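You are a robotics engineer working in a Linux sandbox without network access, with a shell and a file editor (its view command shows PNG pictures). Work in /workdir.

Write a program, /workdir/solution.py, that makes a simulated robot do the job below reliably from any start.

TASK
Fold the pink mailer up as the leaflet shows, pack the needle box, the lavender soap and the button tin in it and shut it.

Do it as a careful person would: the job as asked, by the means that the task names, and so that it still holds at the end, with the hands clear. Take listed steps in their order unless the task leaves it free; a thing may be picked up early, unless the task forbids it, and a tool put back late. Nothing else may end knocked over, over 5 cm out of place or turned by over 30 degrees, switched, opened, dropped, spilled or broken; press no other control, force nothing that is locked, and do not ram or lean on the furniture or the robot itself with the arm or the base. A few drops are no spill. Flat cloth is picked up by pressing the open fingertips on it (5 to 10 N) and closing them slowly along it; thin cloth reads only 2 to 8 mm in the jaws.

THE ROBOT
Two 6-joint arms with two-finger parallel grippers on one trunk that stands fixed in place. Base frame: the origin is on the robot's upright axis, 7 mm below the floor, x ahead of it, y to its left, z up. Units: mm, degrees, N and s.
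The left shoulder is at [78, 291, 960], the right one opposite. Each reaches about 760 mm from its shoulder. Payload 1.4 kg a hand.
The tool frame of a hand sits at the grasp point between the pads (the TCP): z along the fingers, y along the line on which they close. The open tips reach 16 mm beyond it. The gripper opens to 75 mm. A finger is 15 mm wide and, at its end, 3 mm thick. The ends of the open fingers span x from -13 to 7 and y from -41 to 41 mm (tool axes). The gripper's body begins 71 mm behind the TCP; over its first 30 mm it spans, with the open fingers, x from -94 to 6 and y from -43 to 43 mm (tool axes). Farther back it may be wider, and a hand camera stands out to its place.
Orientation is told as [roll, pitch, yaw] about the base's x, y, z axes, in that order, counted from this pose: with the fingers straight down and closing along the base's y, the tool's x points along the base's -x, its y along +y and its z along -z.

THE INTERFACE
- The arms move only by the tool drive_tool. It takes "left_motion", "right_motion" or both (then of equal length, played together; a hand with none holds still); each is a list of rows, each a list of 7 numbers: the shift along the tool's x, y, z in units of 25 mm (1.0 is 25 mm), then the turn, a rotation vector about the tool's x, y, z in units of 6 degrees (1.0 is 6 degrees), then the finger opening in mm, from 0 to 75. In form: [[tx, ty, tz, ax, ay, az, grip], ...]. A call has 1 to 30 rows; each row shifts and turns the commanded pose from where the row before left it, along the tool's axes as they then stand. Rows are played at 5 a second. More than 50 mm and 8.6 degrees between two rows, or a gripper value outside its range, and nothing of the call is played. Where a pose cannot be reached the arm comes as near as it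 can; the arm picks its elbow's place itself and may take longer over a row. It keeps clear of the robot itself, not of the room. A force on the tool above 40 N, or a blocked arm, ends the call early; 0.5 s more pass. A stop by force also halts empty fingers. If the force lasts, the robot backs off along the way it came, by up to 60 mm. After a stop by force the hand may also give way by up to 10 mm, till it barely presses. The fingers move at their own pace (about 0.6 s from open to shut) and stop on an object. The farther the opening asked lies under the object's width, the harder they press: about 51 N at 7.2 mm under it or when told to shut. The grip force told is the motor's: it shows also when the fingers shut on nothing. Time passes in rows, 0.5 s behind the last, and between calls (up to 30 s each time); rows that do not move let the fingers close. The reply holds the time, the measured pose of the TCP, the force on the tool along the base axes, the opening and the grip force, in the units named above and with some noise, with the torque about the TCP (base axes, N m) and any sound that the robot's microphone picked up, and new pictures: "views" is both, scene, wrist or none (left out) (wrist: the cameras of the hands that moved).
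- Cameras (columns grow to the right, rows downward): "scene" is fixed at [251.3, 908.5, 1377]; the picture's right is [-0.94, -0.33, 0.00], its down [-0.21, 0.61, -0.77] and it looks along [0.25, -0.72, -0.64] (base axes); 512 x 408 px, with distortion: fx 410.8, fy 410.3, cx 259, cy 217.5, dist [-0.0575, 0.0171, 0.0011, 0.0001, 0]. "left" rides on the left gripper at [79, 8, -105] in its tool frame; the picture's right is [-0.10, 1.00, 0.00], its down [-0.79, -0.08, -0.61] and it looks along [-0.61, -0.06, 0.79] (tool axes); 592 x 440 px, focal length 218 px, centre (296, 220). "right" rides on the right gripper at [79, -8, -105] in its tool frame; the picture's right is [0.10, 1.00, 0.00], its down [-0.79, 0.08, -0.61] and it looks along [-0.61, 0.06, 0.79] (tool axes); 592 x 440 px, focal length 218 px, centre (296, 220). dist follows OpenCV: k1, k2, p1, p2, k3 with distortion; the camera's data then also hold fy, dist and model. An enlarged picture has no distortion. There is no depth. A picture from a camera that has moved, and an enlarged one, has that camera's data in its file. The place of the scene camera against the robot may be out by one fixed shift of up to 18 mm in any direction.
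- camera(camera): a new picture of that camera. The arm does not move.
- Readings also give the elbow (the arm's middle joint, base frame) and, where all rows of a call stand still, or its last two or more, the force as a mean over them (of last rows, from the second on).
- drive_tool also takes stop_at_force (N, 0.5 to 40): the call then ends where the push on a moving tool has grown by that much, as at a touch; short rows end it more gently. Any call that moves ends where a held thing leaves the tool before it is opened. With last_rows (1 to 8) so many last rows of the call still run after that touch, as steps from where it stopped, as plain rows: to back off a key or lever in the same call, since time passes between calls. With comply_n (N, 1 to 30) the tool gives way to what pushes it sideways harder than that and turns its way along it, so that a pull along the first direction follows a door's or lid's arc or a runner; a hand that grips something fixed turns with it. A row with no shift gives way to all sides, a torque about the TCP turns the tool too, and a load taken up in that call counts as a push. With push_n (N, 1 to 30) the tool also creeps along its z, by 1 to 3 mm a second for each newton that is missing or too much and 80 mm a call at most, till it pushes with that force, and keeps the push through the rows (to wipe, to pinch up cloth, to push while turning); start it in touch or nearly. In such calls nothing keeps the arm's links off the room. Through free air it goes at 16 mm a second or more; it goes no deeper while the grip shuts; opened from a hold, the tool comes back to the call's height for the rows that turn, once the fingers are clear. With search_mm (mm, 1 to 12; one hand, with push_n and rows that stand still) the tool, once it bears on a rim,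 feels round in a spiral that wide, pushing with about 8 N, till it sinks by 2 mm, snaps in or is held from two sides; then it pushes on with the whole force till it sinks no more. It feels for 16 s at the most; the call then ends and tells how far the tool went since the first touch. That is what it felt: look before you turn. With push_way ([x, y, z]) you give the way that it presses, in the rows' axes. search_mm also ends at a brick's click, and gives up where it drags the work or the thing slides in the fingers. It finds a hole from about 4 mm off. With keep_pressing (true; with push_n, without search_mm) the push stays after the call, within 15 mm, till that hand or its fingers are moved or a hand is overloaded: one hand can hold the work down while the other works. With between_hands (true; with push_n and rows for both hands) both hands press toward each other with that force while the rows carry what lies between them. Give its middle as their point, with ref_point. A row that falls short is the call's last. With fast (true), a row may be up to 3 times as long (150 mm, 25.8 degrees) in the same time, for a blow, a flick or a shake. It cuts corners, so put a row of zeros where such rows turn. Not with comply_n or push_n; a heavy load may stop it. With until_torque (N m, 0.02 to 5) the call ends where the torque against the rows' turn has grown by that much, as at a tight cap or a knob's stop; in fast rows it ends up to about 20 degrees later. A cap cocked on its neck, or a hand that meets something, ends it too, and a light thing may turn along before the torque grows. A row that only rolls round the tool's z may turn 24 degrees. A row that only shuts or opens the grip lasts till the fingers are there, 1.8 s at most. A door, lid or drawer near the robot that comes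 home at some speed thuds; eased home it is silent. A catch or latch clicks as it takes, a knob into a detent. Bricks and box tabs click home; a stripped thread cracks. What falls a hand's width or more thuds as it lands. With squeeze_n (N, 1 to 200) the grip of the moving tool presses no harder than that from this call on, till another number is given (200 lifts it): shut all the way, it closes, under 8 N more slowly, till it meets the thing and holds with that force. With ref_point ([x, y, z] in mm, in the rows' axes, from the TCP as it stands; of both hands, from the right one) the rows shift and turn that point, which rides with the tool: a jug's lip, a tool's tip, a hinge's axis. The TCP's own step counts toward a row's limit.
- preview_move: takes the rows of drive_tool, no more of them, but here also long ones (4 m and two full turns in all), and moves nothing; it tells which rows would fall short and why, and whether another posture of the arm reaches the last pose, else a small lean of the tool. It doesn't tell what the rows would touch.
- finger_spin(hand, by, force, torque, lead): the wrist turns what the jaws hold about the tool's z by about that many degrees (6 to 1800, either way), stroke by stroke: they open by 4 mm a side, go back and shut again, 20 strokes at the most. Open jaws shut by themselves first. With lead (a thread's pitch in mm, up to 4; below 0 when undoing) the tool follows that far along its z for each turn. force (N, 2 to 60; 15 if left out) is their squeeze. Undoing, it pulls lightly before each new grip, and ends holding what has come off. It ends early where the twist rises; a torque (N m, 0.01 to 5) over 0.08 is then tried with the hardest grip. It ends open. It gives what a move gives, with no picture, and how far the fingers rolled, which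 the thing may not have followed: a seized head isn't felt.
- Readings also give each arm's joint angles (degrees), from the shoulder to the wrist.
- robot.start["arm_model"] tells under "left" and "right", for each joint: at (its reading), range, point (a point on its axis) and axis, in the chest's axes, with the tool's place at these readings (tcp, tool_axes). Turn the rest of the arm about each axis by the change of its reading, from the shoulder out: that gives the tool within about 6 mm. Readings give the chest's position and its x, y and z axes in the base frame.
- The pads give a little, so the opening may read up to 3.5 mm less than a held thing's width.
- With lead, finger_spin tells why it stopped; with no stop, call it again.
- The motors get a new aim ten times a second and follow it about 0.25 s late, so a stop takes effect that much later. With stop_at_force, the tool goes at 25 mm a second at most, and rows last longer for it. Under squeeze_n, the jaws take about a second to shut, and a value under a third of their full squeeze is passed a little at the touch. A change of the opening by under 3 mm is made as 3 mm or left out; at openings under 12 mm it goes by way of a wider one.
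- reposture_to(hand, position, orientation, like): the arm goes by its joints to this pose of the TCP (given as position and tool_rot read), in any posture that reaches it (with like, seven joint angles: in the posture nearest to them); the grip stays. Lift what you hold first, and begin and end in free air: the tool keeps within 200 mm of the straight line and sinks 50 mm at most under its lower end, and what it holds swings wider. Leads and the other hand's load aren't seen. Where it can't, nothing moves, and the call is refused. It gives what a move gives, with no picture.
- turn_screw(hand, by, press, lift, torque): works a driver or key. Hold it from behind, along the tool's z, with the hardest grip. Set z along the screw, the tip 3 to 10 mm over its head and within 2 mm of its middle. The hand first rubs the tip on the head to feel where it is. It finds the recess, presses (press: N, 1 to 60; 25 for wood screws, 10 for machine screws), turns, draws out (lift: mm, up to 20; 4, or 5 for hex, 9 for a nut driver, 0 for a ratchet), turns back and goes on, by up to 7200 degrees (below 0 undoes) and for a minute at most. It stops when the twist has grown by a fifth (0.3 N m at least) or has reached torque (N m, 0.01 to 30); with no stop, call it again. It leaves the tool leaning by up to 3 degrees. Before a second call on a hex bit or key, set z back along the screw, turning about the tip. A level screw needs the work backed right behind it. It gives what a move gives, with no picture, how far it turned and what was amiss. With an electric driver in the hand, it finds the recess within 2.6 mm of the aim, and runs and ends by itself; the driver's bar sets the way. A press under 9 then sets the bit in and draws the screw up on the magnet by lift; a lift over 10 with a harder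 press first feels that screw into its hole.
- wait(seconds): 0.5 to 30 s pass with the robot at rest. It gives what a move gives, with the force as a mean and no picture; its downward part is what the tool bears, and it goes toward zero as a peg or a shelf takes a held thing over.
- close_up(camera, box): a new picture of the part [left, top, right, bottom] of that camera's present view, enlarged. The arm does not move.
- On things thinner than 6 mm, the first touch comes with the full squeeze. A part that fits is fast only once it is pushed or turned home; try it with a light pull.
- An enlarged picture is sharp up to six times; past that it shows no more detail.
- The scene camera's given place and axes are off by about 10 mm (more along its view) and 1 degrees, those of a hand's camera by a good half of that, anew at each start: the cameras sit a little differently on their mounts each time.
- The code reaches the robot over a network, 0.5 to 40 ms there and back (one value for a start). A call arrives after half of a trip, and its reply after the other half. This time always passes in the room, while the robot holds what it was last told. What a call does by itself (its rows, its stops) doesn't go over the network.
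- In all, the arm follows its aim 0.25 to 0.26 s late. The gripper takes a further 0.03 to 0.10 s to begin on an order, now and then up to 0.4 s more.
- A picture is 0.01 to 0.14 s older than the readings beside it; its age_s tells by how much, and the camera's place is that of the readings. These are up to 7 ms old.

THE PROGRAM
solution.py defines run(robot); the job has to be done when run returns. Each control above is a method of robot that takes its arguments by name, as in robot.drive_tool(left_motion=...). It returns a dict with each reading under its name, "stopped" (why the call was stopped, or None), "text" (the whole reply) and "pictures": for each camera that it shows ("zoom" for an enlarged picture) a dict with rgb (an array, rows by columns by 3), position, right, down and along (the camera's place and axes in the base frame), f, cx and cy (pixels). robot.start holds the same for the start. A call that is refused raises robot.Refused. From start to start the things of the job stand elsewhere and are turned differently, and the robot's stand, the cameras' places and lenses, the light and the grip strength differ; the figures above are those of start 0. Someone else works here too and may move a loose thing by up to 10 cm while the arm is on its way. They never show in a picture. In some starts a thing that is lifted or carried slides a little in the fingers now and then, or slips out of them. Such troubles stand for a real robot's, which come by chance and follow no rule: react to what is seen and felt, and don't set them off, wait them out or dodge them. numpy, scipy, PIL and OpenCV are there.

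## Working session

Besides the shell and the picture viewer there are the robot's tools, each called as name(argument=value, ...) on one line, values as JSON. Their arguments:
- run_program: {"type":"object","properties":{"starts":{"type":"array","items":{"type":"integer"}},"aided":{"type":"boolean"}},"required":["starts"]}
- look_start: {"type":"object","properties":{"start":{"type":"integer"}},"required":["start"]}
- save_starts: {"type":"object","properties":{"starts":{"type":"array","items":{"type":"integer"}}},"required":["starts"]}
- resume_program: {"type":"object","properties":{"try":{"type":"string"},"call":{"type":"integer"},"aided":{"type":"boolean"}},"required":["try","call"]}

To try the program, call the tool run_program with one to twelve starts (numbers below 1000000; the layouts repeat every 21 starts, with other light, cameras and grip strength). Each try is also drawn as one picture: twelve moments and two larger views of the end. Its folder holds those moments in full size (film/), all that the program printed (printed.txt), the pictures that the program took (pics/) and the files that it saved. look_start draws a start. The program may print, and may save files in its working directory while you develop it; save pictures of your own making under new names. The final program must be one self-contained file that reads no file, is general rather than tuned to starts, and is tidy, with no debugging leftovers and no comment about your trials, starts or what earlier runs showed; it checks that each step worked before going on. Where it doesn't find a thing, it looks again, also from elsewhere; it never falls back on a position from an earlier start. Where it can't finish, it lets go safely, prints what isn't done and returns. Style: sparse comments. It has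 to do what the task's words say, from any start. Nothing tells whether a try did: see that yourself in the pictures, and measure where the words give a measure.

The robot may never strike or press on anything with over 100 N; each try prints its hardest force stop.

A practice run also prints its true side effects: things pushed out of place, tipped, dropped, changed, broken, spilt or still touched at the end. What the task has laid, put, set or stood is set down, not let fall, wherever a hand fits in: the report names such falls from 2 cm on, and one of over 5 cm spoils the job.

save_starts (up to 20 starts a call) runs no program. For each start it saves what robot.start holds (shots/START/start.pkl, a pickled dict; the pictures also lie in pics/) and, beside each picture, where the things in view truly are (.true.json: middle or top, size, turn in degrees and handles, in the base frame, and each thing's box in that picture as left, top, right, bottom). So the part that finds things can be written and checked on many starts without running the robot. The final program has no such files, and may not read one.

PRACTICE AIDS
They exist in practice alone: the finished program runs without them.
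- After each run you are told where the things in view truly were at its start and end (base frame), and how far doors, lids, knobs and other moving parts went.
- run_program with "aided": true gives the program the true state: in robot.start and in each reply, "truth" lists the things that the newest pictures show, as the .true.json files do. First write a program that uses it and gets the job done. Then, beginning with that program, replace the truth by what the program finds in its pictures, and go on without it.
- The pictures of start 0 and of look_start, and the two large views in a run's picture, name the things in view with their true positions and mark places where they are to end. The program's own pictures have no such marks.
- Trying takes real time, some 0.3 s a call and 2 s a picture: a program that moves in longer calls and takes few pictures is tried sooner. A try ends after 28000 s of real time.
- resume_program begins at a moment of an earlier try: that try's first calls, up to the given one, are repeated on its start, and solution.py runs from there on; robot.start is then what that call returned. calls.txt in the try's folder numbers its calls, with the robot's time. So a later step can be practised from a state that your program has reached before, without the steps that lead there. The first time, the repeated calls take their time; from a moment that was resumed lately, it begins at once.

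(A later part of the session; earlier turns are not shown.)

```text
Stopped: not all three things are to be seen. Not done: the whole job
DONE

start 7: the program ran to its end; ended at 1711 s after 703 calls; force stops 0; side effects: none; picture: runs/094_start7/film.png
truly, at the start (base frame, mm): pink mailer middle [356.0, 199.0, 740.0], turned -69.0 degrees; needle box middle [564.0, -96.0, 754.0], turned -50.0 degrees; pink mailer inside top [360.0, 201.0, 741.0], turned -69.0 degrees; lavender soap middle [641.0, -39.0, 755.0], turned -59.0 degrees; button tin middle [488.0, -152.0, 755.0], turned -54.0 degrees; pink mailer front wall middle [269.0, 166.0, 740.0], turned to 0.0 degrees (shut 90.0, open 0.0); pink mailer right front ear middle [313.0, 54.0, 740.0], turned to -0.0 degrees (shut 90.0, open 0.0); pink mailer right outer wall middle [404.0, 73.0, 740.0], turned to -0.0 degrees (shut 90.0, open 0.0); pink mailer left front ear middle [227.0, 278.0, 740.0], turned to -0.0 degrees (shut 90.0, open 0.0); pink mailer right wall top middle [419.0, 36.0, 740.0], turned to 0.0 degrees (shut 90.0, open 0.0); pink mailer back wall middle [443.0, 233.0, 740.0], turned to -0.0 degrees (shut 90.0, open 0.0); pink mailer left outer wall middle [307.0, 325.0, 740.0], turned to -0.0 degrees (shut 90.0, open 0.0); pink mailer right back ear middle [484.0, 120.0, 740.0], turned to 0.0 degrees (shut 90.0, open 0.0); pink mailer right inner wall middle [433.0, -1.0, 740.0], turned to 0.0 degrees (shut 90.0, open 0.0); pink mailer left wall top middle [293.0, 362.0, 740.0], turned to 0.0 degrees (shut 90.0, open 0.0); pink mailer left back ear middle [398.0, 344.0, 740.0], turned to 0.0 degrees (shut 90.0, open 0.0)
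truly, at the end (base frame, mm): pink mailer middle [371.0, -65.0, 740.0], turned -117.0 degrees; needle box middle [399.0, -18.0, 749.0], turned -30.0 degrees; pink mailer inside top [374.0, -67.0, 741.0], turned -117.0 degrees; lavender soap middle [641.0, -40.0, 755.0], turned -58.0 degrees; button tin middle [489.0, -153.0, 755.0], turned -53.0 degrees; pink mailer right lid wing middle [400.0, -208.0, 856.0], turned to 0.8 degrees (shut 90.0, open 0.0); pink mailer right wall top middle [327.0, -150.0, 813.0], turned to 91.0 degrees (shut 90.0, open 0.0); pink mailer tuck flap middle [501.0, -132.0, 924.0], turned to -1.1 degrees (shut 90.0, open 0.0); pink mailer right outer wall middle [326.0, -153.0, 777.0], turned to 89.6 degrees (shut 90.0, open 0.0); pink mailer right inner wall middle [329.0, -147.0, 777.0], turned to 88.5 degrees (shut 90.0, open 0.0); pink mailer lid middle [452.0, -107.0, 856.0], turned to -37.7 degrees (shut 90.0, open 0.0); pink mailer back wall middle [421.0, -91.0, 776.0], turned to 89.3 degrees (shut 90.0, open 0.0); pink mailer left wall top middle [414.0, 19.0, 813.0], turned to 92.4 degrees (shut 90.0, open 0.0); pink mailer left front ear middle [386.0, 34.0, 775.0], turned to 89.5 degrees (shut 90.0, open 0.0); pink mailer front wall middle [320.0, -40.0, 776.0], turned to 89.5 degrees (shut 90.0, open 0.0)
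truly, parts that move: pink mailer front wall turns from 90 (shut) to 0 (open) degrees: 0 at the start, 0 to 154.6 on the way, 89.5 at the end; pink mailer right front ear turns from 90 (shut) to 0 (open) degrees: -0 at the start, -53.7 to 143.9 on the way, 89.5 at the end; pink mailer right outer wall turns from 90 (shut) to 0 (open) degrees: -0 at the start, -0 to 90.4 on the way, 89.6 at the end; pink mailer left front ear turns from 90 (shut) to 0 (open) degrees: -0 at the start, -56.1 to 145.3 on the way, 89.5 at the end; pink mailer right wall top turns from 90 (shut) to 0 (open) degrees: 0 at the start, -0.3 to 91.3 on the way, 91 at the end; pink mailer back wall turns from 90 (shut) to 0 (open) degrees: -0 at the start, -1.2 to 146.5 on the way, 89.3 at the end; pink mailer left outer wall turns from 90 (shut) to 0 (open) degrees: -0 at the start, -0.1 to 90.3 on the way, 89.6 at the end; pink mailer right back ear turns from 90 (shut) to 0 (open) degrees: 0 at the start, -26.5 to 146.4 on the way, 89.5 at the end
Stopped: pack keeps failing. Not done: packing the lavender soap, packing the button tin, shutting the mailer
DONE

start 9: the program ran to its end; ended at 1220 s after 454 calls; force stops 0; side effects: none; picture: runs/094_start9/film.png
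truly, at the start (base frame, mm): pink mailer middle [438.0, -27.0, 732.0], turned -31.0 degrees; needle box middle [362.0, -337.0, 746.0], turned 101.0 degrees; pink mailer inside top [440.0, -24.0, 733.0], turned -31.0 degrees; lavender soap middle [268.0, -349.0, 747.0], turned 92.0 degrees; button tin middle [457.0, -325.0, 747.0], turned 97.0 degrees; narrow cream board middle [362.0, -337.0, 734.0], turned 97.0 degrees; pink mailer left front ear middle [287.0, -43.0, 732.0], turned to -0.0 degrees (shut 90.0, open 0.0); pink mailer left wall top middle [288.0, 64.0, 732.0], turned to 0.0 degrees (shut 90.0, open 0.0); pink mailer left outer wall middle [322.0, 43.0, 732.0], turned to -0.0 degrees (shut 90.0, open 0.0); pink mailer left inner wall middle [255.0, 84.0, 732.0], turned to 0.0 degrees (shut 90.0, open 0.0); pink mailer front wall middle [389.0, -107.0, 732.0], turned to 0.0 degrees (shut 90.0, open 0.0); pink mailer left back ear middle [383.0, 113.0, 732.0], turned to 0.0 degrees (shut 90.0, open 0.0); pink mailer right front ear middle [493.0, -168.0, 732.0], turned to -0.0 degrees (shut 90.0, open 0.0); pink mailer back wall middle [486.0, 52.0, 732.0], turned to -0.0 degrees (shut 90.0, open 0.0); pink mailer left lid wing middle [436.0, 189.0, 732.0], turned to 0.0 degrees (shut 90.0, open 0.0); pink mailer right outer wall middle [553.0, -98.0, 732.0], turned to -0.0 degrees (shut 90.0, open 0.0)
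truly, at the end (base frame, mm): pink mailer middle [406.0, 50.0, 732.0], turned -75.0 degrees; needle box middle [362.0, -337.0, 746.0], turned 101.0 degrees; pink mailer inside top [410.0, 51.0, 733.0], turned -75.0 degrees; lavender soap middle [268.0, -349.0, 747.0], turned 92.0 degrees; button tin middle [427.0, -321.0, 747.0], turned 97.0 degrees; narrow cream board middle [362.0, -337.0, 734.0], turned 97.0 degrees; pink mailer left inner wall middle [352.0, 257.0, 733.0], turned to 0.4 degrees (shut 90.0, open 0.0); pink mailer left lid wing middle [495.0, 191.0, 837.0], turned to 1.1 degrees (shut 90.0, open 0.0); pink mailer left wall top middle [362.0, 219.0, 732.0], turned to 0.5 degrees (shut 90.0, open 0.0); pink mailer left outer wall middle [372.0, 180.0, 732.0], turned to 0.2 degrees (shut 90.0, open 0.0); pink mailer left front ear middle [345.0, 141.0, 769.0], turned to 70.7 degrees (shut 90.0, open 0.0); pink mailer left back ear middle [424.0, 157.0, 773.0], turned to 80.8 degrees (shut 90.0, open 0.0); pink mailer right wall top middle [442.0, -90.0, 792.0], turned to 37.1 degrees (shut 90.0, open 0.0); pink mailer right inner wall middle [434.0, -57.0, 807.0], turned to 73.2 degrees (shut 90.0, open 0.0); pink mailer right front ear middle [397.0, -54.0, 769.0], turned to 82.7 degrees (shut 90.0, open 0.0); pink mailer right outer wall middle [437.0, -68.0, 760.0], turned to 51.1 degrees (shut 90.0, open 0.0)
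truly, parts that move: pink mailer left front ear turns from 90 (shut) to 0 (open) degrees: -0 at the start, -60.5 to 145.2 on the way, 70.7 at the end; pink mailer left wall top turns from 90 (shut) to 0 (open) degrees: 0 at the start, 0 to 0.5 on the way, 0.5 at the end; pink mailer left outer wall turns from 90 (shut) to 0 (open) degrees: -0 at the start, -0 to 1.4 on the way, 0.2 at the end; pink mailer left inner wall turns from 90 (shut) to 0 (open) degrees: 0 at the start, 0 to 0.4 on the way, 0.4 at the end; pink mailer front wall turns from 90 (shut) to 0 (open) degrees: 0 at the start, 0 to 156 on the way, 85 at the end; pink mailer left back ear turns from 90 (shut) to 0 (open) degrees: 0 at the start, -18.3 to 143.9 on the way, 80.8 at the end; pink mailer right front ear turns from 90 (shut) to 0 (open) degrees: -0 at the start, -60.5 to 145 on the way, 82.7 at the end; pink mailer back wall turns from 90 (shut) to 0 (open) degrees: -0 at the start, -0.4 to 143.5 on the way, 70.4 at the end
Stopped: open_side keeps failing. Not done: folding the mailer up, packing the needle box, packing the lavender soap, packing the button tin, shutting the mailer
DONE

start 10: the program ran to its end; ended at 1376 s after 522 calls; force stops 0; side effects: none; picture: runs/094_start10/film.png
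truly, at the start (base frame, mm): pink mailer middle [462.0, 71.0, 737.0], turned -97.0 degrees; needle box middle [512.0, -295.0, 752.0], turned -106.0 degrees; pink mailer inside top [465.0, 70.0, 739.0], turned -97.0 degrees; lavender soap middle [601.0, -326.0, 752.0], turned -115.0 degrees; button tin middle [422.0, -263.0, 752.0], turned -110.0 degrees; pink mailer right front ear middle [355.0, -37.0, 737.0], turned to -0.0 degrees (shut 90.0, open 0.0); pink mailer front wall middle [370.0, 83.0, 737.0], turned to 0.0 degrees (shut 90.0, open 0.0); pink mailer right inner wall middle [434.0, -142.0, 737.0], turned to 0.0 degrees (shut 90.0, open 0.0); pink mailer right wall top middle [439.0, -103.0, 737.0], turned to 0.0 degrees (shut 90.0, open 0.0); narrow cream board middle [512.0, -295.0, 740.0], turned -110.0 degrees; pink mailer right outer wall middle [444.0, -63.0, 737.0], turned to -0.0 degrees (shut 90.0, open 0.0); pink mailer left front ear middle [386.0, 202.0, 737.0], turned to -0.0 degrees (shut 90.0, open 0.0); pink mailer left outer wall middle [479.0, 204.0, 737.0], turned to -0.0 degrees (shut 90.0, open 0.0); pink mailer right back ear middle [537.0, -60.0, 737.0], turned to 0.0 degrees (shut 90.0, open 0.0); pink mailer back wall middle [554.0, 59.0, 737.0], turned to -0.0 degrees (shut 90.0, open 0.0); pink mailer left wall top middle [484.0, 244.0, 737.0], turned to 0.0 degrees (shut 90.0, open 0.0)
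truly, at the end (base frame, mm): pink mailer middle [425.0, 110.0, 737.0], turned -120.0 degrees; needle box middle [511.0, -295.0, 752.0], turned -105.0 degrees; pink mailer inside top [429.0, 108.0, 739.0], turned -120.0 degrees; lavender soap middle [601.0, -327.0, 752.0], turned -114.0 degrees; button tin middle [422.0, -264.0, 752.0], turned -109.0 degrees; pink mailer left front ear middle [443.0, 213.0, 775.0], turned to 82.0 degrees (shut 90.0, open 0.0); narrow cream board middle [511.0, -295.0, 740.0], turned -109.0 degrees; pink mailer left inner wall middle [531.0, 296.0, 737.0], turned to -0.0 degrees (shut 90.0, open 0.0); pink mailer left wall top middle [511.0, 262.0, 737.0], turned to 0.0 degrees (shut 90.0, open 0.0); pink mailer front wall middle [373.0, 139.0, 773.0], turned to 84.6 degrees (shut 90.0, open 0.0); pink mailer left outer wall middle [492.0, 227.0, 737.0], turned to -0.0 degrees (shut 90.0, open 0.0); pink mailer left back ear middle [516.0, 172.0, 780.0], turned to 80.3 degrees (shut 90.0, open 0.0); pink mailer left lid wing middle [598.0, 143.0, 829.0], turned to 1.1 degrees (shut 90.0, open 0.0); pink mailer right lid wing middle [486.0, -56.0, 829.0], turned to 0.7 degrees (shut 90.0, open 0.0); pink mailer right front ear middle [346.0, 41.0, 775.0], turned to 82.1 degrees (shut 90.0, open 0.0)
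truly, parts that move: pink mailer right front ear turns from 90 (shut) to 0 (open) degrees: -0 at the start, -33.2 to 144.2 on the way, 82.1 at the end; pink mailer front wall turns from 90 (shut) to 0 (open) degrees: 0 at the start, 0 to 148.8 on the way, 84.6 at the end; pink mailer right inner wall turns from 90 (shut) to 0 (open) degrees: 0 at the start, 0 to 126.5 on the way, 74.8 at the end; pink mailer right wall top turns from 90 (shut) to 0 (open) degrees: 0 at the start, -0.3 to 12.2 on the way, 1.3 at the end; pink mailer right outer wall turns from 90 (shut) to 0 (open) degrees: -0 at the start, -0.2 to 90.3 on the way, 50.1 at the end; pink mailer left front ear turns from 90 (shut) to 0 (open) degrees: -0 at the start, -33.2 to 145.5 on the way, 82 at the end; pink mailer left outer wall turns from 90 (shut) to 0 (open) degrees: -0 at the start, -0.1 to 0.3 on the way, -0 at the end; pink mailer right back ear turns from 90 (shut) to 0 (open) degrees: 0 at the start, -24.2 to 141.4 on the way, 79.5 at the end
Stopped: roll_side keeps failing. Not done: folding the mailer up, packing the needle box, packing the lavender soap, packing the button tin, shutting the mailer
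DONE

start 11: the program ran to its end; ended at 1530 s after 586 calls; force stops 0; side effects: none; picture: runs/094_start11/film.png
truly, at the start (base frame, mm): pink mailer middle [363.0, 178.0, 736.0], turned -151.0 degrees; needle box middle [429.0, -196.0, 750.0], turned 81.0 degrees; pink mailer inside top [365.0, 174.0, 737.0], turned -151.0 degrees; lavender soap middle [336.0, -175.0, 751.0], turned 72.0 degrees; button tin middle [521.0, -217.0, 751.0], turned 77.0 degrees; pink mailer right outer wall middle [245.0, 112.0, 736.0], turned to -0.0 degrees (shut 90.0, open 0.0); pink mailer right back ear middle [302.0, 39.0, 736.0], turned to 0.0 degrees (shut 90.0, open 0.0); narrow cream board middle [429.0, -196.0, 738.0], turned 77.0 degrees; pink mailer right wall top middle [210.0, 93.0, 736.0], turned to -0.0 degrees (shut 90.0, open 0.0); pink mailer back wall middle [408.0, 96.0, 736.0], turned to -0.0 degrees (shut 90.0, open 0.0); pink mailer right lid wing middle [352.0, -39.0, 736.0], turned to 0.0 degrees (shut 90.0, open 0.0); pink mailer right front ear middle [213.0, 200.0, 736.0], turned to -0.0 degrees (shut 90.0, open 0.0); pink mailer right inner wall middle [176.0, 74.0, 736.0], turned to -0.0 degrees (shut 90.0, open 0.0); pink mailer front wall middle [318.0, 259.0, 736.0], turned to 0.0 degrees (shut 90.0, open 0.0); pink mailer tuck flap middle [495.0, -61.0, 736.0], turned to -0.0 degrees (shut 90.0, open 0.0); pink mailer lid middle [452.0, 16.0, 736.0], turned to -0.0 degrees (shut 90.0, open 0.0)
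truly, at the end (base frame, mm): pink mailer middle [386.0, 149.0, 736.0], turned -85.0 degrees; needle box middle [429.0, -196.0, 750.0], turned 81.0 degrees; pink mailer inside top [390.0, 149.0, 737.0], turned -85.0 degrees; lavender soap middle [336.0, -175.0, 751.0], turned 72.0 degrees; button tin middle [495.0, -203.0, 751.0], turned 75.0 degrees; pink mailer left inner wall middle [366.0, 362.0, 737.0], turned to 0.3 degrees (shut 90.0, open 0.0); pink mailer left wall top middle [369.0, 323.0, 736.0], turned to 0.4 degrees (shut 90.0, open 0.0); pink mailer left front ear middle [342.0, 243.0, 773.0], turned to 81.8 degrees (shut 90.0, open 0.0); pink mailer left lid wing middle [503.0, 274.0, 832.0], turned to -0.0 degrees (shut 90.0, open 0.0); pink mailer left back ear middle [421.0, 251.0, 777.0], turned to 80.4 degrees (shut 90.0, open 0.0); pink mailer left outer wall middle [373.0, 283.0, 736.0], turned to 0.4 degrees (shut 90.0, open 0.0); narrow cream board middle [429.0, -196.0, 738.0], turned 77.0 degrees; pink mailer front wall middle [326.0, 143.0, 772.0], turned to 84.5 degrees (shut 90.0, open 0.0); pink mailer lid middle [514.0, 161.0, 832.0], turned to -40.0 degrees (shut 90.0, open 0.0); pink mailer back wall middle [454.0, 155.0, 770.0], turned to 70.0 degrees (shut 90.0, open 0.0); pink mailer tuck flap middle [590.0, 168.0, 875.0], turned to -1.2 degrees (shut 90.0, open 0.0)
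truly, parts that move: pink mailer right outer wall turns from 90 (shut) to 0 (open) degrees: -0 at the start, -5 to 90.4 on the way, 23.5 at the end; pink mailer right back ear turns from 90 (shut) to 0 (open) degrees: 0 at the start, -22 to 141.3 on the way, 78 at the end; pink mailer right wall top turns from 90 (shut) to 0 (open) degrees: -0 at the start, -7 to 71.3 on the way, 37.8 at the end; pink mailer back wall turns from 90 (shut) to 0 (open) degrees: -0 at the start, -0.9 to 146.4 on the way, 70 at the end; pink mailer right lid wing turns from 90 (shut) to 0 (open) degrees: 0 at the start, -1.4 to 7.3 on the way, 0.1 at the end; pink mailer right front ear turns from 90 (shut) to 0 (open) degrees: -0 at the start, -68.1 to 144.5 on the way, 81.4 at the end; pink mailer right inner wall turns from 90 (shut) to 0 (open) degrees: -0 at the start, -1.5 to 138.8 on the way, 51.4 at the end; pink mailer front wall turns from 90 (shut) to 0 (open) degrees: 0 at the start, 0 to 158.3 on the way, 84.5 at the end
Stopped: raise_side keeps failing. Not done: folding the mailer up, packing the needle box, packing the lavender soap, packing the button tin, shutting the mailer
DONE

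start 12: the program ran to its end; ended at 1266 s after 500 calls; force stops 0; side effects: none; picture: runs/094_start12/film.png
truly, at the start (base frame, mm): pink mailer middle [401.0, 77.0, 746.0], turned -139.0 degrees; needle box middle [497.0, -351.0, 761.0], turned 1.0 degrees; pink mailer inside top [403.0, 74.0, 748.0], turned -139.0 degrees; lavender soap middle [502.0, -256.0, 761.0], turned -8.0 degrees; button tin middle [492.0, -446.0, 761.0], turned -3.0 degrees; pink mailer right front ear middle [250.0, 68.0, 746.0], turned to -0.0 degrees (shut 90.0, open 0.0); pink mailer right outer wall middle [298.0, -11.0, 746.0], turned to -0.0 degrees (shut 90.0, open 0.0); pink mailer right wall top middle [268.0, -37.0, 746.0], turned to 0.0 degrees (shut 90.0, open 0.0); pink mailer right inner wall middle [238.0, -62.0, 746.0], turned to 0.0 degrees (shut 90.0, open 0.0); pink mailer front wall middle [340.0, 148.0, 746.0], turned to 0.0 degrees (shut 90.0, open 0.0); pink mailer right back ear middle [369.0, -70.0, 746.0], turned to 0.0 degrees (shut 90.0, open 0.0); pink mailer back wall middle [461.0, 7.0, 746.0], turned to -0.0 degrees (shut 90.0, open 0.0); pink mailer right lid wing middle [434.0, -137.0, 746.0], turned to 0.0 degrees (shut 90.0, open 0.0); pink mailer left front ear middle [432.0, 225.0, 746.0], turned to -0.0 degrees (shut 90.0, open 0.0); pink mailer left outer wall middle [503.0, 165.0, 746.0], turned to -0.0 degrees (shut 90.0, open 0.0); narrow cream board middle [497.0, -351.0, 749.0], turned -3.0 degrees
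truly, at the end (base frame, mm): pink mailer middle [410.0, -13.0, 746.0], turned -87.0 degrees; needle box middle [497.0, -351.0, 761.0], turned 1.0 degrees; pink mailer inside top [414.0, -13.0, 748.0], turned -87.0 degrees; lavender soap middle [502.0, -256.0, 761.0], turned -8.0 degrees; button tin middle [492.0, -446.0, 761.0], turned -3.0 degrees; narrow cream board middle [497.0, -351.0, 749.0], turned -3.0 degrees; pink mailer right wall top middle [415.0, -108.0, 819.0], turned to 91.8 degrees (shut 90.0, open 0.0); pink mailer right lid wing middle [511.0, -122.0, 859.0], turned to 1.2 degrees (shut 90.0, open 0.0); pink mailer right front ear middle [383.0, -110.0, 782.0], turned to 89.5 degrees (shut 90.0, open 0.0); pink mailer right outer wall middle [415.0, -112.0, 783.0], turned to 89.6 degrees (shut 90.0, open 0.0); pink mailer left lid wing middle [500.0, 106.0, 858.0], turned to -0.0 degrees (shut 90.0, open 0.0); pink mailer right inner wall middle [415.0, -104.0, 783.0], turned to 87.6 degrees (shut 90.0, open 0.0); pink mailer left wall top middle [406.0, 82.0, 819.0], turned to 92.8 degrees (shut 90.0, open 0.0); pink mailer left outer wall middle [405.0, 85.0, 783.0], turned to 89.6 degrees (shut 90.0, open 0.0)
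truly, parts that move: pink mailer right front ear turns from 90 (shut) to 0 (open) degrees: -0 at the start, -56.2 to 145 on the way, 89.5 at the end; pink mailer right outer wall turns from 90 (shut) to 0 (open) degrees: -0 at the start, -0 to 90.4 on the way, 89.6 at the end; pink mailer right wall top turns from 90 (shut) to 0 (open) degrees: 0 at the start, 0 to 92.2 on the way, 91.8 at the end; pink mailer right inner wall turns from 90 (shut) to 0 (open) degrees: 0 at the start, 0 to 136.3 on the way, 87.6 at the end; pink mailer front wall turns from 90 (shut) to 0 (open) degrees: 0 at the start, 0 to 154.6 on the way, 89.3 at the end; pink mailer right back ear turns from 90 (shut) to 0 (open) degrees: 0 at the start, -61.8 to 146.1 on the way, 89.5 at the end; pink mailer back wall turns from 90 (shut) to 0 (open) degrees: -0 at the start, -1.3 to 156.5 on the way, 89.2 at the end; pink mailer right lid wing turns from 90 (shut) to 0 (open) degrees: 0 at the start, -0.2 to 3.9 on the way, 1.2 at the end
Stopped: pack keeps failing. Not done: packing the needle box, packing the lavender soap, packing the button tin, shutting the mailer
DONE

start 13: the program ran to its end; ended at 0 s after 4 calls; force stops 0; side effects: none; picture: runs/094_start13/film.png
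truly, at the start (base frame, mm): pink mailer middle [427.0, 121.0, 751.0], turned -63.0 degrees; needle box middle [382.0, -280.0, 765.0], turned 104.0 degrees; pink mailer inside top [430.0, 123.0, 752.0], turned -63.0 degrees; lavender soap middle [289.0, -296.0, 766.0], turned 95.0 degrees; button tin middle [476.0, -264.0, 766.0], turned 100.0 degrees; narrow cream board middle [382.0, -280.0, 753.0], turned 100.0 degrees; pink mailer front wall middle [344.0, 79.0, 751.0], turned to 0.0 degrees (shut 90.0, open 0.0); pink mailer right front ear middle [398.0, -28.0, 751.0], turned to -0.0 degrees (shut 90.0, open 0.0); pink mailer left front ear middle [291.0, 187.0, 751.0], turned to -0.0 degrees (shut 90.0, open 0.0); pink mailer right outer wall middle [487.0, 0.0, 751.0], turned to -0.0 degrees (shut 90.0, open 0.0); pink mailer left outer wall middle [366.0, 241.0, 751.0], turned to -0.0 degrees (shut 90.0, open 0.0); pink mailer right wall top middle [505.0, -36.0, 751.0], turned to 0.0 degrees (shut 90.0, open 0.0); pink mailer right inner wall middle [522.0, -71.0, 751.0], turned to 0.0 degrees (shut 90.0, open 0.0); pink mailer left wall top middle [348.0, 277.0, 751.0], turned to 0.0 degrees (shut 90.0, open 0.0); pink mailer back wall middle [510.0, 162.0, 751.0], turned to -0.0 degrees (shut 90.0, open 0.0); pink mailer left inner wall middle [331.0, 312.0, 751.0], turned to 0.0 degrees (shut 90.0, open 0.0)
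truly, at the end (base frame, mm): pink mailer middle [427.0, 121.0, 751.0], turned -63.0 degrees; needle box middle [382.0, -280.0, 765.0], turned 104.0 degrees; pink mailer inside top [430.0, 123.0, 752.0], turned -63.0 degrees; lavender soap middle [289.0, -296.0, 766.0], turned 95.0 degrees; button tin middle [476.0, -264.0, 766.0], turned 100.0 degrees; narrow cream board middle [382.0, -280.0, 753.0], turned 100.0 degrees; pink mailer front wall middle [344.0, 79.0, 751.0], turned to 0.0 degrees (shut 90.0, open 0.0); pink mailer right front ear middle [398.0, -28.0, 751.0], turned to -0.0 degrees (shut 90.0, open 0.0); pink mailer left front ear middle [291.0, 187.0, 751.0], turned to -0.0 degrees (shut 90.0, open 0.0); pink mailer right outer wall middle [487.0, 0.0, 751.0], turned to -0.0 degrees (shut 90.0, open 0.0); pink mailer left outer wall middle [366.0, 241.0, 751.0], turned to -0.0 degrees (shut 90.0, open 0.0); pink mailer right wall top middle [505.0, -36.0, 751.0], turned to 0.0 degrees (shut 90.0, open 0.0); pink mailer right inner wall middle [522.0, -71.0, 751.0], turned to 0.0 degrees (shut 90.0, open 0.0); pink mailer left wall top middle [348.0, 277.0, 751.0], turned to 0.0 degrees (shut 90.0, open 0.0); pink mailer back wall middle [510.0, 162.0, 751.0], turned to -0.0 degrees (shut 90.0, open 0.0); pink mailer left inner wall middle [331.0, 312.0, 751.0], turned to 0.0 degrees (shut 90.0, open 0.0)
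truly, parts that move: pink mailer front wall turns from 90 (shut) to 0 (open) degrees: 0 at the start, 0 to 0 on the way, 0 at the end; pink mailer right front ear turns from 90 (shut) to 0 (open) degrees: -0 at the start, -0 to -0 on the way, -0 at the end; pink mailer left front ear turns from 90 (shut) to 0 (open) degrees: -0 at the start, -0 to -0 on the way, -0 at the end; pink mailer right outer wall turns from 90 (shut) to 0 (open) degrees: -0 at the start, -0 to -0 on the way, -0 at the end; pink mailer left outer wall turns from 90 (shut) to 0 (open) degrees: -0 at the start, -0 to -0 on the way, -0 at the end; pink mailer right wall top turns from 90 (shut) to 0 (open) degrees: 0 at the start, 0 to 0 on the way, 0 at the end; pink mailer right inner wall turns from 90 (shut) to 0 (open) degrees: 0 at the start, 0 to 0 on the way, 0 at the end; pink mailer left wall top turns from 90 (shut) to 0 (open) degrees: 0 at the start, 0 to 0 on the way, 0 at the end
Stopped: 75.1 is not a number from 0 to 75. Not done: the whole job
DONE

start 14: the program ran to its end; ended at 538 s after 181 calls; force stops 0; side effects: none; picture: runs/094_start14/film.png
truly, at the start (base frame, mm): pink mailer middle [331.0, 326.0, 745.0], turned -72.0 degrees; needle box middle [515.0, -26.0, 760.0], turned -94.0 degrees; pink mailer inside top [334.0, 328.0, 747.0], turned -72.0 degrees; lavender soap middle [609.0, -39.0, 760.0], turned -103.0 degrees; button tin middle [421.0, -12.0, 760.0], turned -98.0 degrees; pink mailer front wall middle [243.0, 297.0, 745.0], turned to 0.0 degrees (shut 90.0, open 0.0); pink mailer right front ear middle [281.0, 184.0, 745.0], turned to -0.0 degrees (shut 90.0, open 0.0); pink mailer right outer wall middle [373.0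, 198.0, 745.0], turned to -0.0 degrees (shut 90.0, open 0.0); pink mailer right wall top middle [385.0, 160.0, 745.0], turned to 0.0 degrees (shut 90.0, open 0.0); pink mailer back wall middle [419.0, 355.0, 745.0], turned to -0.0 degrees (shut 90.0, open 0.0); pink mailer left front ear middle [206.0, 412.0, 745.0], turned to -0.0 degrees (shut 90.0, open 0.0); pink mailer right back ear middle [455.0, 241.0, 745.0], turned to 0.0 degrees (shut 90.0, open 0.0); pink mailer left outer wall middle [289.0, 455.0, 745.0], turned to -0.0 degrees (shut 90.0, open 0.0); pink mailer right inner wall middle [397.0, 123.0, 745.0], turned to 0.0 degrees (shut 90.0, open 0.0); pink mailer left back ear middle [380.0, 469.0, 745.0], turned to 0.0 degrees (shut 90.0, open 0.0); pink mailer left wall top middle [276.0, 492.0, 745.0], turned to 0.0 degrees (shut 90.0, open 0.0)
truly, at the end (base frame, mm): pink mailer middle [284.0, 266.0, 749.0], turned -43.0 degrees; needle box middle [515.0, -26.0, 760.0], turned -94.0 degrees; pink mailer inside top [287.0, 269.0, 750.0], turned -43.0 degrees; lavender soap middle [609.0, -39.0, 760.0], turned -103.0 degrees; button tin middle [421.0, -12.0, 760.0], turned -98.0 degrees; pink mailer left lid wing middle [326.0, 478.0, 751.0], turned to 0.6 degrees (shut 90.0, open 0.0); pink mailer lid middle [410.0, 400.0, 751.0], turned to 6.1 degrees (shut 90.0, open 0.0); pink mailer left back ear middle [259.0, 415.0, 745.0], turned to 0.0 degrees (shut 90.0, open 0.0); pink mailer back wall middle [348.0, 334.0, 745.0], turned to 3.6 degrees (shut 90.0, open 0.0); pink mailer tuck flap middle [469.0, 464.0, 761.0], turned to 0.6 degrees (shut 90.0, open 0.0); pink mailer left outer wall middle [186.0, 358.0, 749.0], turned to 0.2 degrees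 (shut 90.0, open 0.0); pink mailer right lid wing middle [493.0, 322.0, 751.0], turned to 0.0 degrees (shut 90.0, open 0.0); pink mailer left wall top middle [156.0, 385.0, 749.0], turned to -0.1 degrees (shut 90.0, open 0.0); pink mailer right back ear middle [435.0, 251.0, 745.0], turned to 0.0 degrees (shut 90.0, open 0.0); pink mailer left inner wall middle [128.0, 412.0, 749.0], turned to -0.2 degrees (shut 90.0, open 0.0); pink mailer left front ear middle [134.0, 281.0, 758.0], turned to 0.0 degrees (shut 90.0, open 0.0)
truly, parts that move: pink mailer front wall turns from 90 (shut) to 0 (open) degrees: 0 at the start, 0 to 32.1 on the way, 5.5 at the end; pink mailer right front ear turns from 90 (shut) to 0 (open) degrees: -0 at the start, -0 to 0.5 on the way, 0.4 at the end; pink mailer right outer wall turns from 90 (shut) to 0 (open) degrees: -0 at the start, -0 to 0.6 on the way, 0.2 at the end; pink mailer right wall top turns from 90 (shut) to 0 (open) degrees: 0 at the start, 0 to 0 on the way, -0 at the end; pink mailer back wall turns from 90 (shut) to 0 (open) degrees: -0 at the start, -0 to 31.5 on the way, 3.6 at the end; pink mailer left front ear turns from 90 (shut) to 0 (open) degrees: -0 at the start, -0 to -0 on the way, 0 at the end; pink mailer right back ear turns from 90 (shut) to 0 (open) degrees: 0 at the start, 0 to 0 on the way, 0 at the end; pink mailer left outer wall turns from 90 (shut) to 0 (open) degrees: -0 at the start, -0 to 0.3 on the way, 0.2 at the end
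Stopped: start_front keeps failing. Not done: folding the mailer up, packing the needle box, packing the lavender soap, packing the button tin, shutting the mailer
DONE

start 15: the program ran to its end; ended at 0 s after 4 calls; force stops 0; side effects: none; picture: runs/094_start15/film.png
truly, at the start (base frame, mm): pink mailer middle [299.0, 142.0, 750.0], turned -65.0 degrees; needle box middle [433.0, -287.0, 764.0], turned 162.0 degrees; pink mailer inside top [303.0, 143.0, 751.0], turned -65.0 degrees; lavender soap middle [398.0, -375.0, 765.0], turned 153.0 degrees; button tin middle [468.0, -199.0, 765.0], turned 158.0 degrees; pink mailer right outer wall middle [356.0, 19.0, 750.0], turned to -0.0 degrees (shut 90.0, open 0.0); pink mailer front wall middle [215.0, 103.0, 750.0], turned to 0.0 degrees (shut 90.0, open 0.0); pink mailer back wall middle [384.0, 180.0, 750.0], turned to -0.0 degrees (shut 90.0, open 0.0); pink mailer right front ear middle [266.0, -6.0, 750.0], turned to -0.0 degrees (shut 90.0, open 0.0); pink mailer right back ear middle [433.0, 71.0, 750.0], turned to 0.0 degrees (shut 90.0, open 0.0); pink mailer right wall top middle [372.0, -17.0, 750.0], turned to 0.0 degrees (shut 90.0, open 0.0); pink mailer right inner wall middle [389.0, -53.0, 750.0], turned to 0.0 degrees (shut 90.0, open 0.0); pink mailer left outer wall middle [243.0, 264.0, 750.0], turned to -0.0 degrees (shut 90.0, open 0.0); pink mailer left front ear middle [166.0, 212.0, 750.0], turned to -0.0 degrees (shut 90.0, open 0.0); narrow cream board middle [433.0, -287.0, 752.0], turned 158.0 degrees; pink mailer left back ear middle [332.0, 289.0, 750.0], turned to 0.0 degrees (shut 90.0, open 0.0)
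truly, at the end (base frame, mm): pink mailer middle [299.0, 142.0, 750.0], turned -65.0 degrees; needle box middle [433.0, -287.0, 764.0], turned 162.0 degrees; pink mailer inside top [303.0, 143.0, 751.0], turned -65.0 degrees; lavender soap middle [398.0, -375.0, 765.0], turned 153.0 degrees; button tin middle [468.0, -199.0, 765.0], turned 158.0 degrees; pink mailer right outer wall middle [356.0, 19.0, 750.0], turned to -0.0 degrees (shut 90.0, open 0.0); pink mailer front wall middle [215.0, 103.0, 750.0], turned to 0.0 degrees (shut 90.0, open 0.0); pink mailer back wall middle [384.0, 180.0, 750.0], turned to -0.0 degrees (shut 90.0, open 0.0); pink mailer right front ear middle [266.0, -6.0, 750.0], turned to -0.0 degrees (shut 90.0, open 0.0); pink mailer right back ear middle [433.0, 71.0, 750.0], turned to 0.0 degrees (shut 90.0, open 0.0); pink mailer right wall top middle [372.0, -17.0, 750.0], turned to 0.0 degrees (shut 90.0, open 0.0); pink mailer right inner wall middle [389.0, -53.0, 750.0], turned to 0.0 degrees (shut 90.0, open 0.0); pink mailer left outer wall middle [243.0, 264.0, 750.0], turned to -0.0 degrees (shut 90.0, open 0.0); pink mailer left front ear middle [166.0, 212.0, 750.0], turned to -0.0 degrees (shut 90.0, open 0.0); narrow cream board middle [433.0, -287.0, 752.0], turned 158.0 degrees; pink mailer left back ear middle [332.0, 289.0, 750.0], turned to 0.0 degrees (shut 90.0, open 0.0)
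truly, parts that move: pink mailer right outer wall turns from 90 (shut) to 0 (open) degrees: -0 at the start, -0 to -0 on the way, -0 at the end; pink mailer front wall turns from 90 (shut) to 0 (open) degrees: 0 at the start, 0 to 0 on the way, 0 at the end; pink mailer back wall turns from 90 (shut) to 0 (open) degrees: -0 at the start, -0 to -0 on the way, -0 at the end; pink mailer right front ear turns from 90 (shut) to 0 (open) degrees: -0 at the start, -0 to -0 on the way, -0 at the end; pink mailer right back ear turns from 90 (shut) to 0 (open) degrees: 0 at the start, 0 to 0 on the way, 0 at the end; pink mailer right wall top turns from 90 (shut) to 0 (open) degrees: 0 at the start, 0 to 0 on the way, 0 at the end; pink mailer right inner wall turns from 90 (shut) to 0 (open) degrees: 0 at the start, 0 to 0 on the way, 0 at the end; pink mailer left outer wall turns from 90 (shut) to 0 (open) degrees: -0 at the start, -0 to -0 on the way, -0 at the end
Stopped: 75.1 is not a number from 0 to 75. Not done: the whole job
DONE

start 17: the program ran to its end; ended at 185 s after 84 calls; force stops 0; side effects: none; picture: runs/094_start17/film.png
truly, at the start (base frame, mm): pink mailer middle [473.0, 138.0, 741.0], turned -36.0 degrees; needle box middle [463.0, -274.0, 756.0], turned -169.0 degrees; pink mailer inside top [475.0, 142.0, 743.0], turned -36.0 degrees; lavender soap middle [475.0, -368.0, 756.0], turned -178.0 degrees; button tin middle [451.0, -179.0, 756.0], turned -173.0 degrees; pink mailer left front ear middle [322.0, 136.0, 741.0], turned to -0.0 degrees (shut 90.0, open 0.0); pink mailer left outer wall middle [364.0, 218.0, 741.0], turned to -0.0 degrees (shut 90.0, open 0.0); pink mailer front wall middle [418.0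, 64.0, 741.0], turned to 0.0 degrees (shut 90.0, open 0.0); pink mailer left wall top middle [332.0, 242.0, 741.0], turned to 0.0 degrees (shut 90.0, open 0.0); pink mailer left inner wall middle [300.0, 265.0, 741.0], turned to 0.0 degrees (shut 90.0, open 0.0); pink mailer left back ear middle [430.0, 283.0, 741.0], turned to 0.0 degrees (shut 90.0, open 0.0); pink mailer back wall middle [528.0, 213.0, 741.0], turned to -0.0 degrees (shut 90.0, open 0.0); pink mailer right front ear middle [515.0, -7.0, 741.0], turned to -0.0 degrees (shut 90.0, open 0.0); pink mailer right outer wall middle [582.0, 59.0, 741.0], turned to -0.0 degrees (shut 90.0, open 0.0); pink mailer left lid wing middle [489.0, 354.0, 741.0], turned to 0.0 degrees (shut 90.0, open 0.0); pink mailer right back ear middle [624.0, 141.0, 741.0], turned to 0.0 degrees (shut 90.0, open 0.0)
truly, at the end (base frame, mm): pink mailer middle [473.0, 138.0, 741.0], turned -36.0 degrees; needle box middle [463.0, -274.0, 756.0], turned -169.0 degrees; pink mailer inside top [475.0, 142.0, 743.0], turned -36.0 degrees; lavender soap middle [475.0, -368.0, 756.0], turned -178.0 degrees; button tin middle [451.0, -179.0, 756.0], turned -173.0 degrees; pink mailer left inner wall middle [300.0, 265.0, 741.0], turned to 0.0 degrees (shut 90.0, open 0.0); pink mailer left back ear middle [430.0, 283.0, 741.0], turned to 0.0 degrees (shut 90.0, open 0.0); pink mailer left lid wing middle [489.0, 354.0, 741.0], turned to 0.0 degrees (shut 90.0, open 0.0); pink mailer left wall top middle [332.0, 242.0, 741.0], turned to 0.0 degrees (shut 90.0, open 0.0); narrow cream board middle [463.0, -274.0, 744.0], turned -173.0 degrees; pink mailer left outer wall middle [364.0, 218.0, 741.0], turned to -0.0 degrees (shut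 90.0, open 0.0); pink mailer left front ear middle [322.0, 136.0, 741.0], turned to -0.0 degrees (shut 90.0, open 0.0); pink mailer lid middle [582.0, 287.0, 741.0], turned to -0.0 degrees (shut 90.0, open 0.0); pink mailer back wall middle [528.0, 213.0, 741.0], turned to -0.0 degrees (shut 90.0, open 0.0); pink mailer tuck flap middle [634.0, 358.0, 741.0], turned to -0.0 degrees (shut 90.0, open 0.0); pink mailer front wall middle [418.0, 64.0, 741.0], turned to 0.0 degrees (shut 90.0, open 0.0)
truly, parts that move: pink mailer left front ear turns from 90 (shut) to 0 (open) degrees: -0 at the start, -0 to -0 on the way, -0 at the end; pink mailer left outer wall turns from 90 (shut) to 0 (open) degrees: -0 at the start, -0 to -0 on the way, -0 at the end; pink mailer front wall turns from 90 (shut) to 0 (open) degrees: 0 at the start, 0 to 0 on the way, 0 at the end; pink mailer left wall top turns from 90 (shut) to 0 (open) degrees: 0 at the start, 0 to 0 on the way, 0 at the end; pink mailer left inner wall turns from 90 (shut) to 0 (open) degrees: 0 at the start, 0 to 0 on the way, 0 at the end; pink mailer left back ear turns from 90 (shut) to 0 (open) degrees: 0 at the start, 0 to 0 on the way, 0 at the end; pink mailer back wall turns from 90 (shut) to 0 (open) degrees: -0 at the start, -0 to -0 on the way, -0 at the end; pink mailer right front ear turns from 90 (shut) to 0 (open) degrees: -0 at the start, -0 to -0 on the way, -0 at the end
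Stopped: the pictures of the mailer do not agree. Not done: the whole job
DONE
```

```bash
cd /workdir
sed -i 's/self.grip, self.spot, self.load, self.unsure = self.width, /self.grip, self.spot, self.load, self.unsure = 75, /' src/20_arm.py; for s in 6 17 14; do ./lg.sh 094 $s | cut -c1-700; done; ./lg.sh 094 3 | cut -c1-1100
```

```text
--- runs/094_start6
 calibrate 0.47 0.83|TROUBLE not all three things are to be seen|calibrate 0.40 0.83|TROUBLE not all three things are to be seen|calibrate 0.40 0.82|TROUBLE not all three things are to be seen|Stopped: not all three things are to be seen Not done: the whole job|DONE|
--- runs/094_start17
 calibrate 0.95 0.13|TROUBLE the pictures of the mailer do not agree|calibrate 1.02 0.13|TROUBLE the pictures of the mailer do not agree|calibrate 1.01 0.13|TROUBLE the pictures of the mailer do not agree|Stopped: the pictures of the mailer do not agree Not done: the whole job|DONE|
--- runs/094_start14
 calibrate 0.47 0.76|bias [-7.1 2.8 0.7] -0.2 [323.9 328.8 745.7] y-72.2 things [-0.9 0.2 -1.6] -2 [-1.8 -1 0.2] -3 [-0.3 -0.3 0 ] -82|B [365 230 -20] 18 2|S [283 286 -43] 20 l|TROUBLE row 18 (row 18: the arm would meet the robot's body; short by 5.0 mm and 1.0 degrees)|== 45 [289, 268] y-46 q0.15 ~ xy[-58 33] yaw-13.6 tuck=15(0) be-=50(0) fe+=-5(0) be+=25(0)|WRONG|calibrate 0.62 0.69|bias [-16.5 4.5 -1.3] 0.9 [272.5 272.5 743.7] y-45.1 o-=40 things [-1 -1.2 -0.8] -1 [1.1 -2.6 -0.5] -4 [-1.1 -0.9 1.1] -8
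>> start_lid plan 19 l == 112 [284, 265] y-43 lid=12
>> start_front plan 5 l == 129 [285, 265] y-43 t7 front=7 back=7 ~ front=21(7) back=-1(7) fe-=70(0)|WRONG
>> start_front B None 3 29|plan 9 l == 145 ~ front=21(7) back=0(7) fe-=70(0)|WRONG
>> start_front B None 2 29|plan 8 l == 161 [284, 265] y-43 t6 ~ front=18(7) back=0(6) fe-=70(0)|WRONG
>> start_front B None 3 29|plan 9 l == 179 [284, 266] y-43 t4 front=6 back=4 ~ front=13(6) fe-=65(0)|WRONG|Stopped: start_front keeps failing Not done: folding the mailer up, packing the needle box, packing the lavender soap, packing the button tin, shutting the mailer|DONE|
--- runs/094_start3
 calibrate 0.55 0.84|bias [-13.8 -0.3 -3.2] 0.1 [424.2 218.7 728.8] y-34.9 things [-0.9 -3.7 1.2] -0 [2.9 -1.8 0.2] -2 [1.2 -2.4 1.2] -78|B [395 110 -30] 12 1|S [415 119 -25] 3 l|== 42 [434, 114] y-26 |plan 13 l calibrate 0.57 0.86|bias [-9.6 -0.9 0.1] -0.2 [424.4 113.1 732.1] y-26.2 things [-1.2 -6.2 1 ] -1 [2.2 -2.8 0.3] -3 [0.7 -5.1 0.6] 87
>> start_lid plan 13 l == 106 lid=12
>> start_front plan 2 l == 122 [436, 111] y-27 front=18 lid=15
>> fold_front plan 6 r == 143 [437, 112] y-26 front=86 fe-=-26 fe+=-26
>> raise_back plan 3 l == 160 [437, 110] y-27 back=27 lid=20
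>> fold_back B [395 95 -115] 19 1|S [410 200 -85] 1 l|== 172 [420, 199] y-84 front=84|S [380 140 -115] 1 l|== 183 [390, 142] y-114 |plan 17 r == 201 [387, 144] y-112 front=71 back=72 lid=-35 fe-=-18 be-=-8 be+=-8
>> fold_ear front 1 B [395 185 -85] 15 2|S [395 185 -90] 1 l|== 212 [402, 185] y-90 t1 fe-=-19|plan 16 r == 233 [402, 185] y-90 front=87 fe+=81
>> fold_ear back 1 plan 21 r == 252 [403, 185] y-89 lid=-37 be+=53
>> fold_ear back 1 B None 14 29|plan 20 l == 271 be+=81
>> fold_ear front -1 plan 11 l == 291 fe-=81
>> fold_ear back -1 plan 13 l == 313 be-=82
>> start_side 1 plan 9 r == 326 [403, 186] y-89 t+=2 i+=23
>> raise_side 1 plan 1 r == 342 front=83 o+=48 t+=4 i+=26
>> roll_side 1 plan 12 r 348 .hook r 77,30,66 e -5,5,11 F 3,-2,4 w40.5 [403, 191] y-89 front=92 back=69 fe-=89 fe+=90 be+=92 o+=90 t+=32 i+=82|351 .back l -96,12,40 e -1,-6,-4 F -0,1,12 w2.4 [401, 184] y-87 fe-=81 be-=89 be+=89 o+=86 t+=23 i+=110|## STOP 352 stopped in row 3 (right hand): the held thing l the tool|354 .down r 89,26,43 e 4,1,3 F -3,-1,4 w33.0 back=91 o+=89 t+=20 i+=126|356 .down r 93,22,25 e 8,-3,-3 F -5,1,1 w33.0 o+=90 t+=27 i+=132|358 .down r 99,15,14 e 4,-11,2 F 5,-2,15 w15.3 [400, 184] y-87 t+=65 i+=115|## 360 heard: click, click|362 .g13 r 102,16,8 e 7,-10,-4 F -0,-1,24 w12.6 [400, 183] y-87 t+=93 i+=88|== 372 [401, 182] y-86 be-=82 ~ tuck=4(-1)
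>> start_side -1 plan 15 l == 385 front=88 ~ tuck=8(-1)
>> raise_side -1 plan 8 l == 401 t-=4 i-=30 ~ tuck=6(-1)
>> roll_side -1 plan 19 l 407 .hook l -85,19,51 e -2,-6,-4 F 0,-5,2 w41.4 [402, 182] y-86 back=89 fe-=89 be-=89 o-=87 t-=15 i-=114|409 .down l -90,20,37 e -5,-5,-2 F 1,-0,2 w33.0 o-=90 t-=13 i-=135|411 .down l -91,21,25 e -6,-4,-3 F 1,-0,3 w33.0 t-=14 i-=139|## STOP 412 stopped in row 4 (left hand): the held thing l the tool|414 .down l -95,22,14 e 0,-4,2 F -5,-1,22 w14.1 t-=69 i-=106|417 .g13 l -97,18,10 e -2,-8,-3 F -4,-5,33 w14.4 |## 420 heard: click, click|421 .g16 l -95,17,8 e -0,-9,-5 F 0,-3,28 w15.9 t-=90 i-=90|== 431 
>> pack needle box plan 2 r off [0.7 3.6 -0.9] 0 held [-5 1 -1] above [5 1 -1] put [-56 6 9] 1 0 == 466 
>> pack lavender soap B [395 35 -90] 4 1|S [395 35 -90] 1 l|== 483 [404, 40] y-89 |plan 4 r off [6.2 -1.6 -1.2] 1 held [7 9 -3] above [10 5 -8] put [50 -5 10] -2 0 TROUBLE row 13 (row 13: the arm would meet the other arm; short by 14.0 mm and 4.0 degrees)|== 516 [404, 41] y-88 
>> pack button tin B None 11 29|plan 17 r off [-1.8 -5.4 -0.7] 45 held [6 2 -4] above [3 -1 -5] put [0 5 18] 43 22 == 545 
>> fold_tuck B [425 50 -105] 14 1|S [425 50 -105] 1 l|== 557 [431, 52] y-104 |plan 12 r == 577 [431, 49] y-104 tuck=59
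>> start_wing 1 plan 13 r == 596 [432, 47] y-103 lid=-34 t-=88 i-=92 w+=50
>> fold_wing 1 plan 17 r == 612 [432, 45] y-103 lid=-39 w+=97
>> start_wing -1 B [425 35 -70] 17 1|S [425 35 -70] 1 l|== 623 [433, 38] y-69 |plan 17 l == 644 [432, 42] y-69 lid=-37 w-=50 t+=91
>> fold_wing -1 B [410 110 -70] 25 6|S [410 110 -70] 1 l|== 656 [415, 111] y-69 |plan 22 l == 673 [414, 115] y-70 lid=-42 w-=90 i+=89
>> raise_lid plan 30 l plan 12 l == 691 lid=6 t+=95 i+=86
>> tuck_in plan 30 l 695 g1.00 l -4,27,206 e -4,0,-0 F 5,5,3 w60.9 back=91|697 g0.79 l -3,24,184 e -3,2,-2 F 5,4,4 w70.2 lid=9 tuck=79|699 g0.62 l -4,19,164 e -4,0,-4 F 4,4,2 w70.5 lid=13 tuck=96|701 g0.57 l -4,16,147 e -4,-3,-2 F -1,-1,5 w70.5 lid=18 tuck=107|## STOP 702 stopped in row 3 (left hand): the held thing l the tool|704 g0.77 l -4,4,136 e -4,-4,2 F -1,-1,1 w49.2 front=90 lid=26 tuck=114|706 g1.10 l -5,-4,125 e -5,-4,5 F 3,0,5 w49.5 lid=36|708 g1.43 l -5,-12,112 e -5,-6,4 F 3,-2,5 w49.8 lid=48|710 g1.66 l -5,-15,99 e -5,-4,2 F 2,-3,4 w49.8 back=88 lid=58|712 g1.69 l -5,-19,86 e -5,-3,-2 F 0,-5,6 w49.8 lid=69|714 g1.46 l -3,-25,87 e -3,3,-6 F -2,-1,3 w69.0 back=91 lid=63 tuck=106|717 g0.98 l -2,-30,82 e -2,8,-0 F -3,-2,4 w73.2 lid=71 tuck=104 t+=93|719 g0.91 l -2,-35,69 e -2,5,-2 F -0,1,6 w73.2 lid=87 tuck=92|== 727 ~ lid=92(87) tuck=102(92)|The mailer is folded, packed and shut.|DONE|
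```

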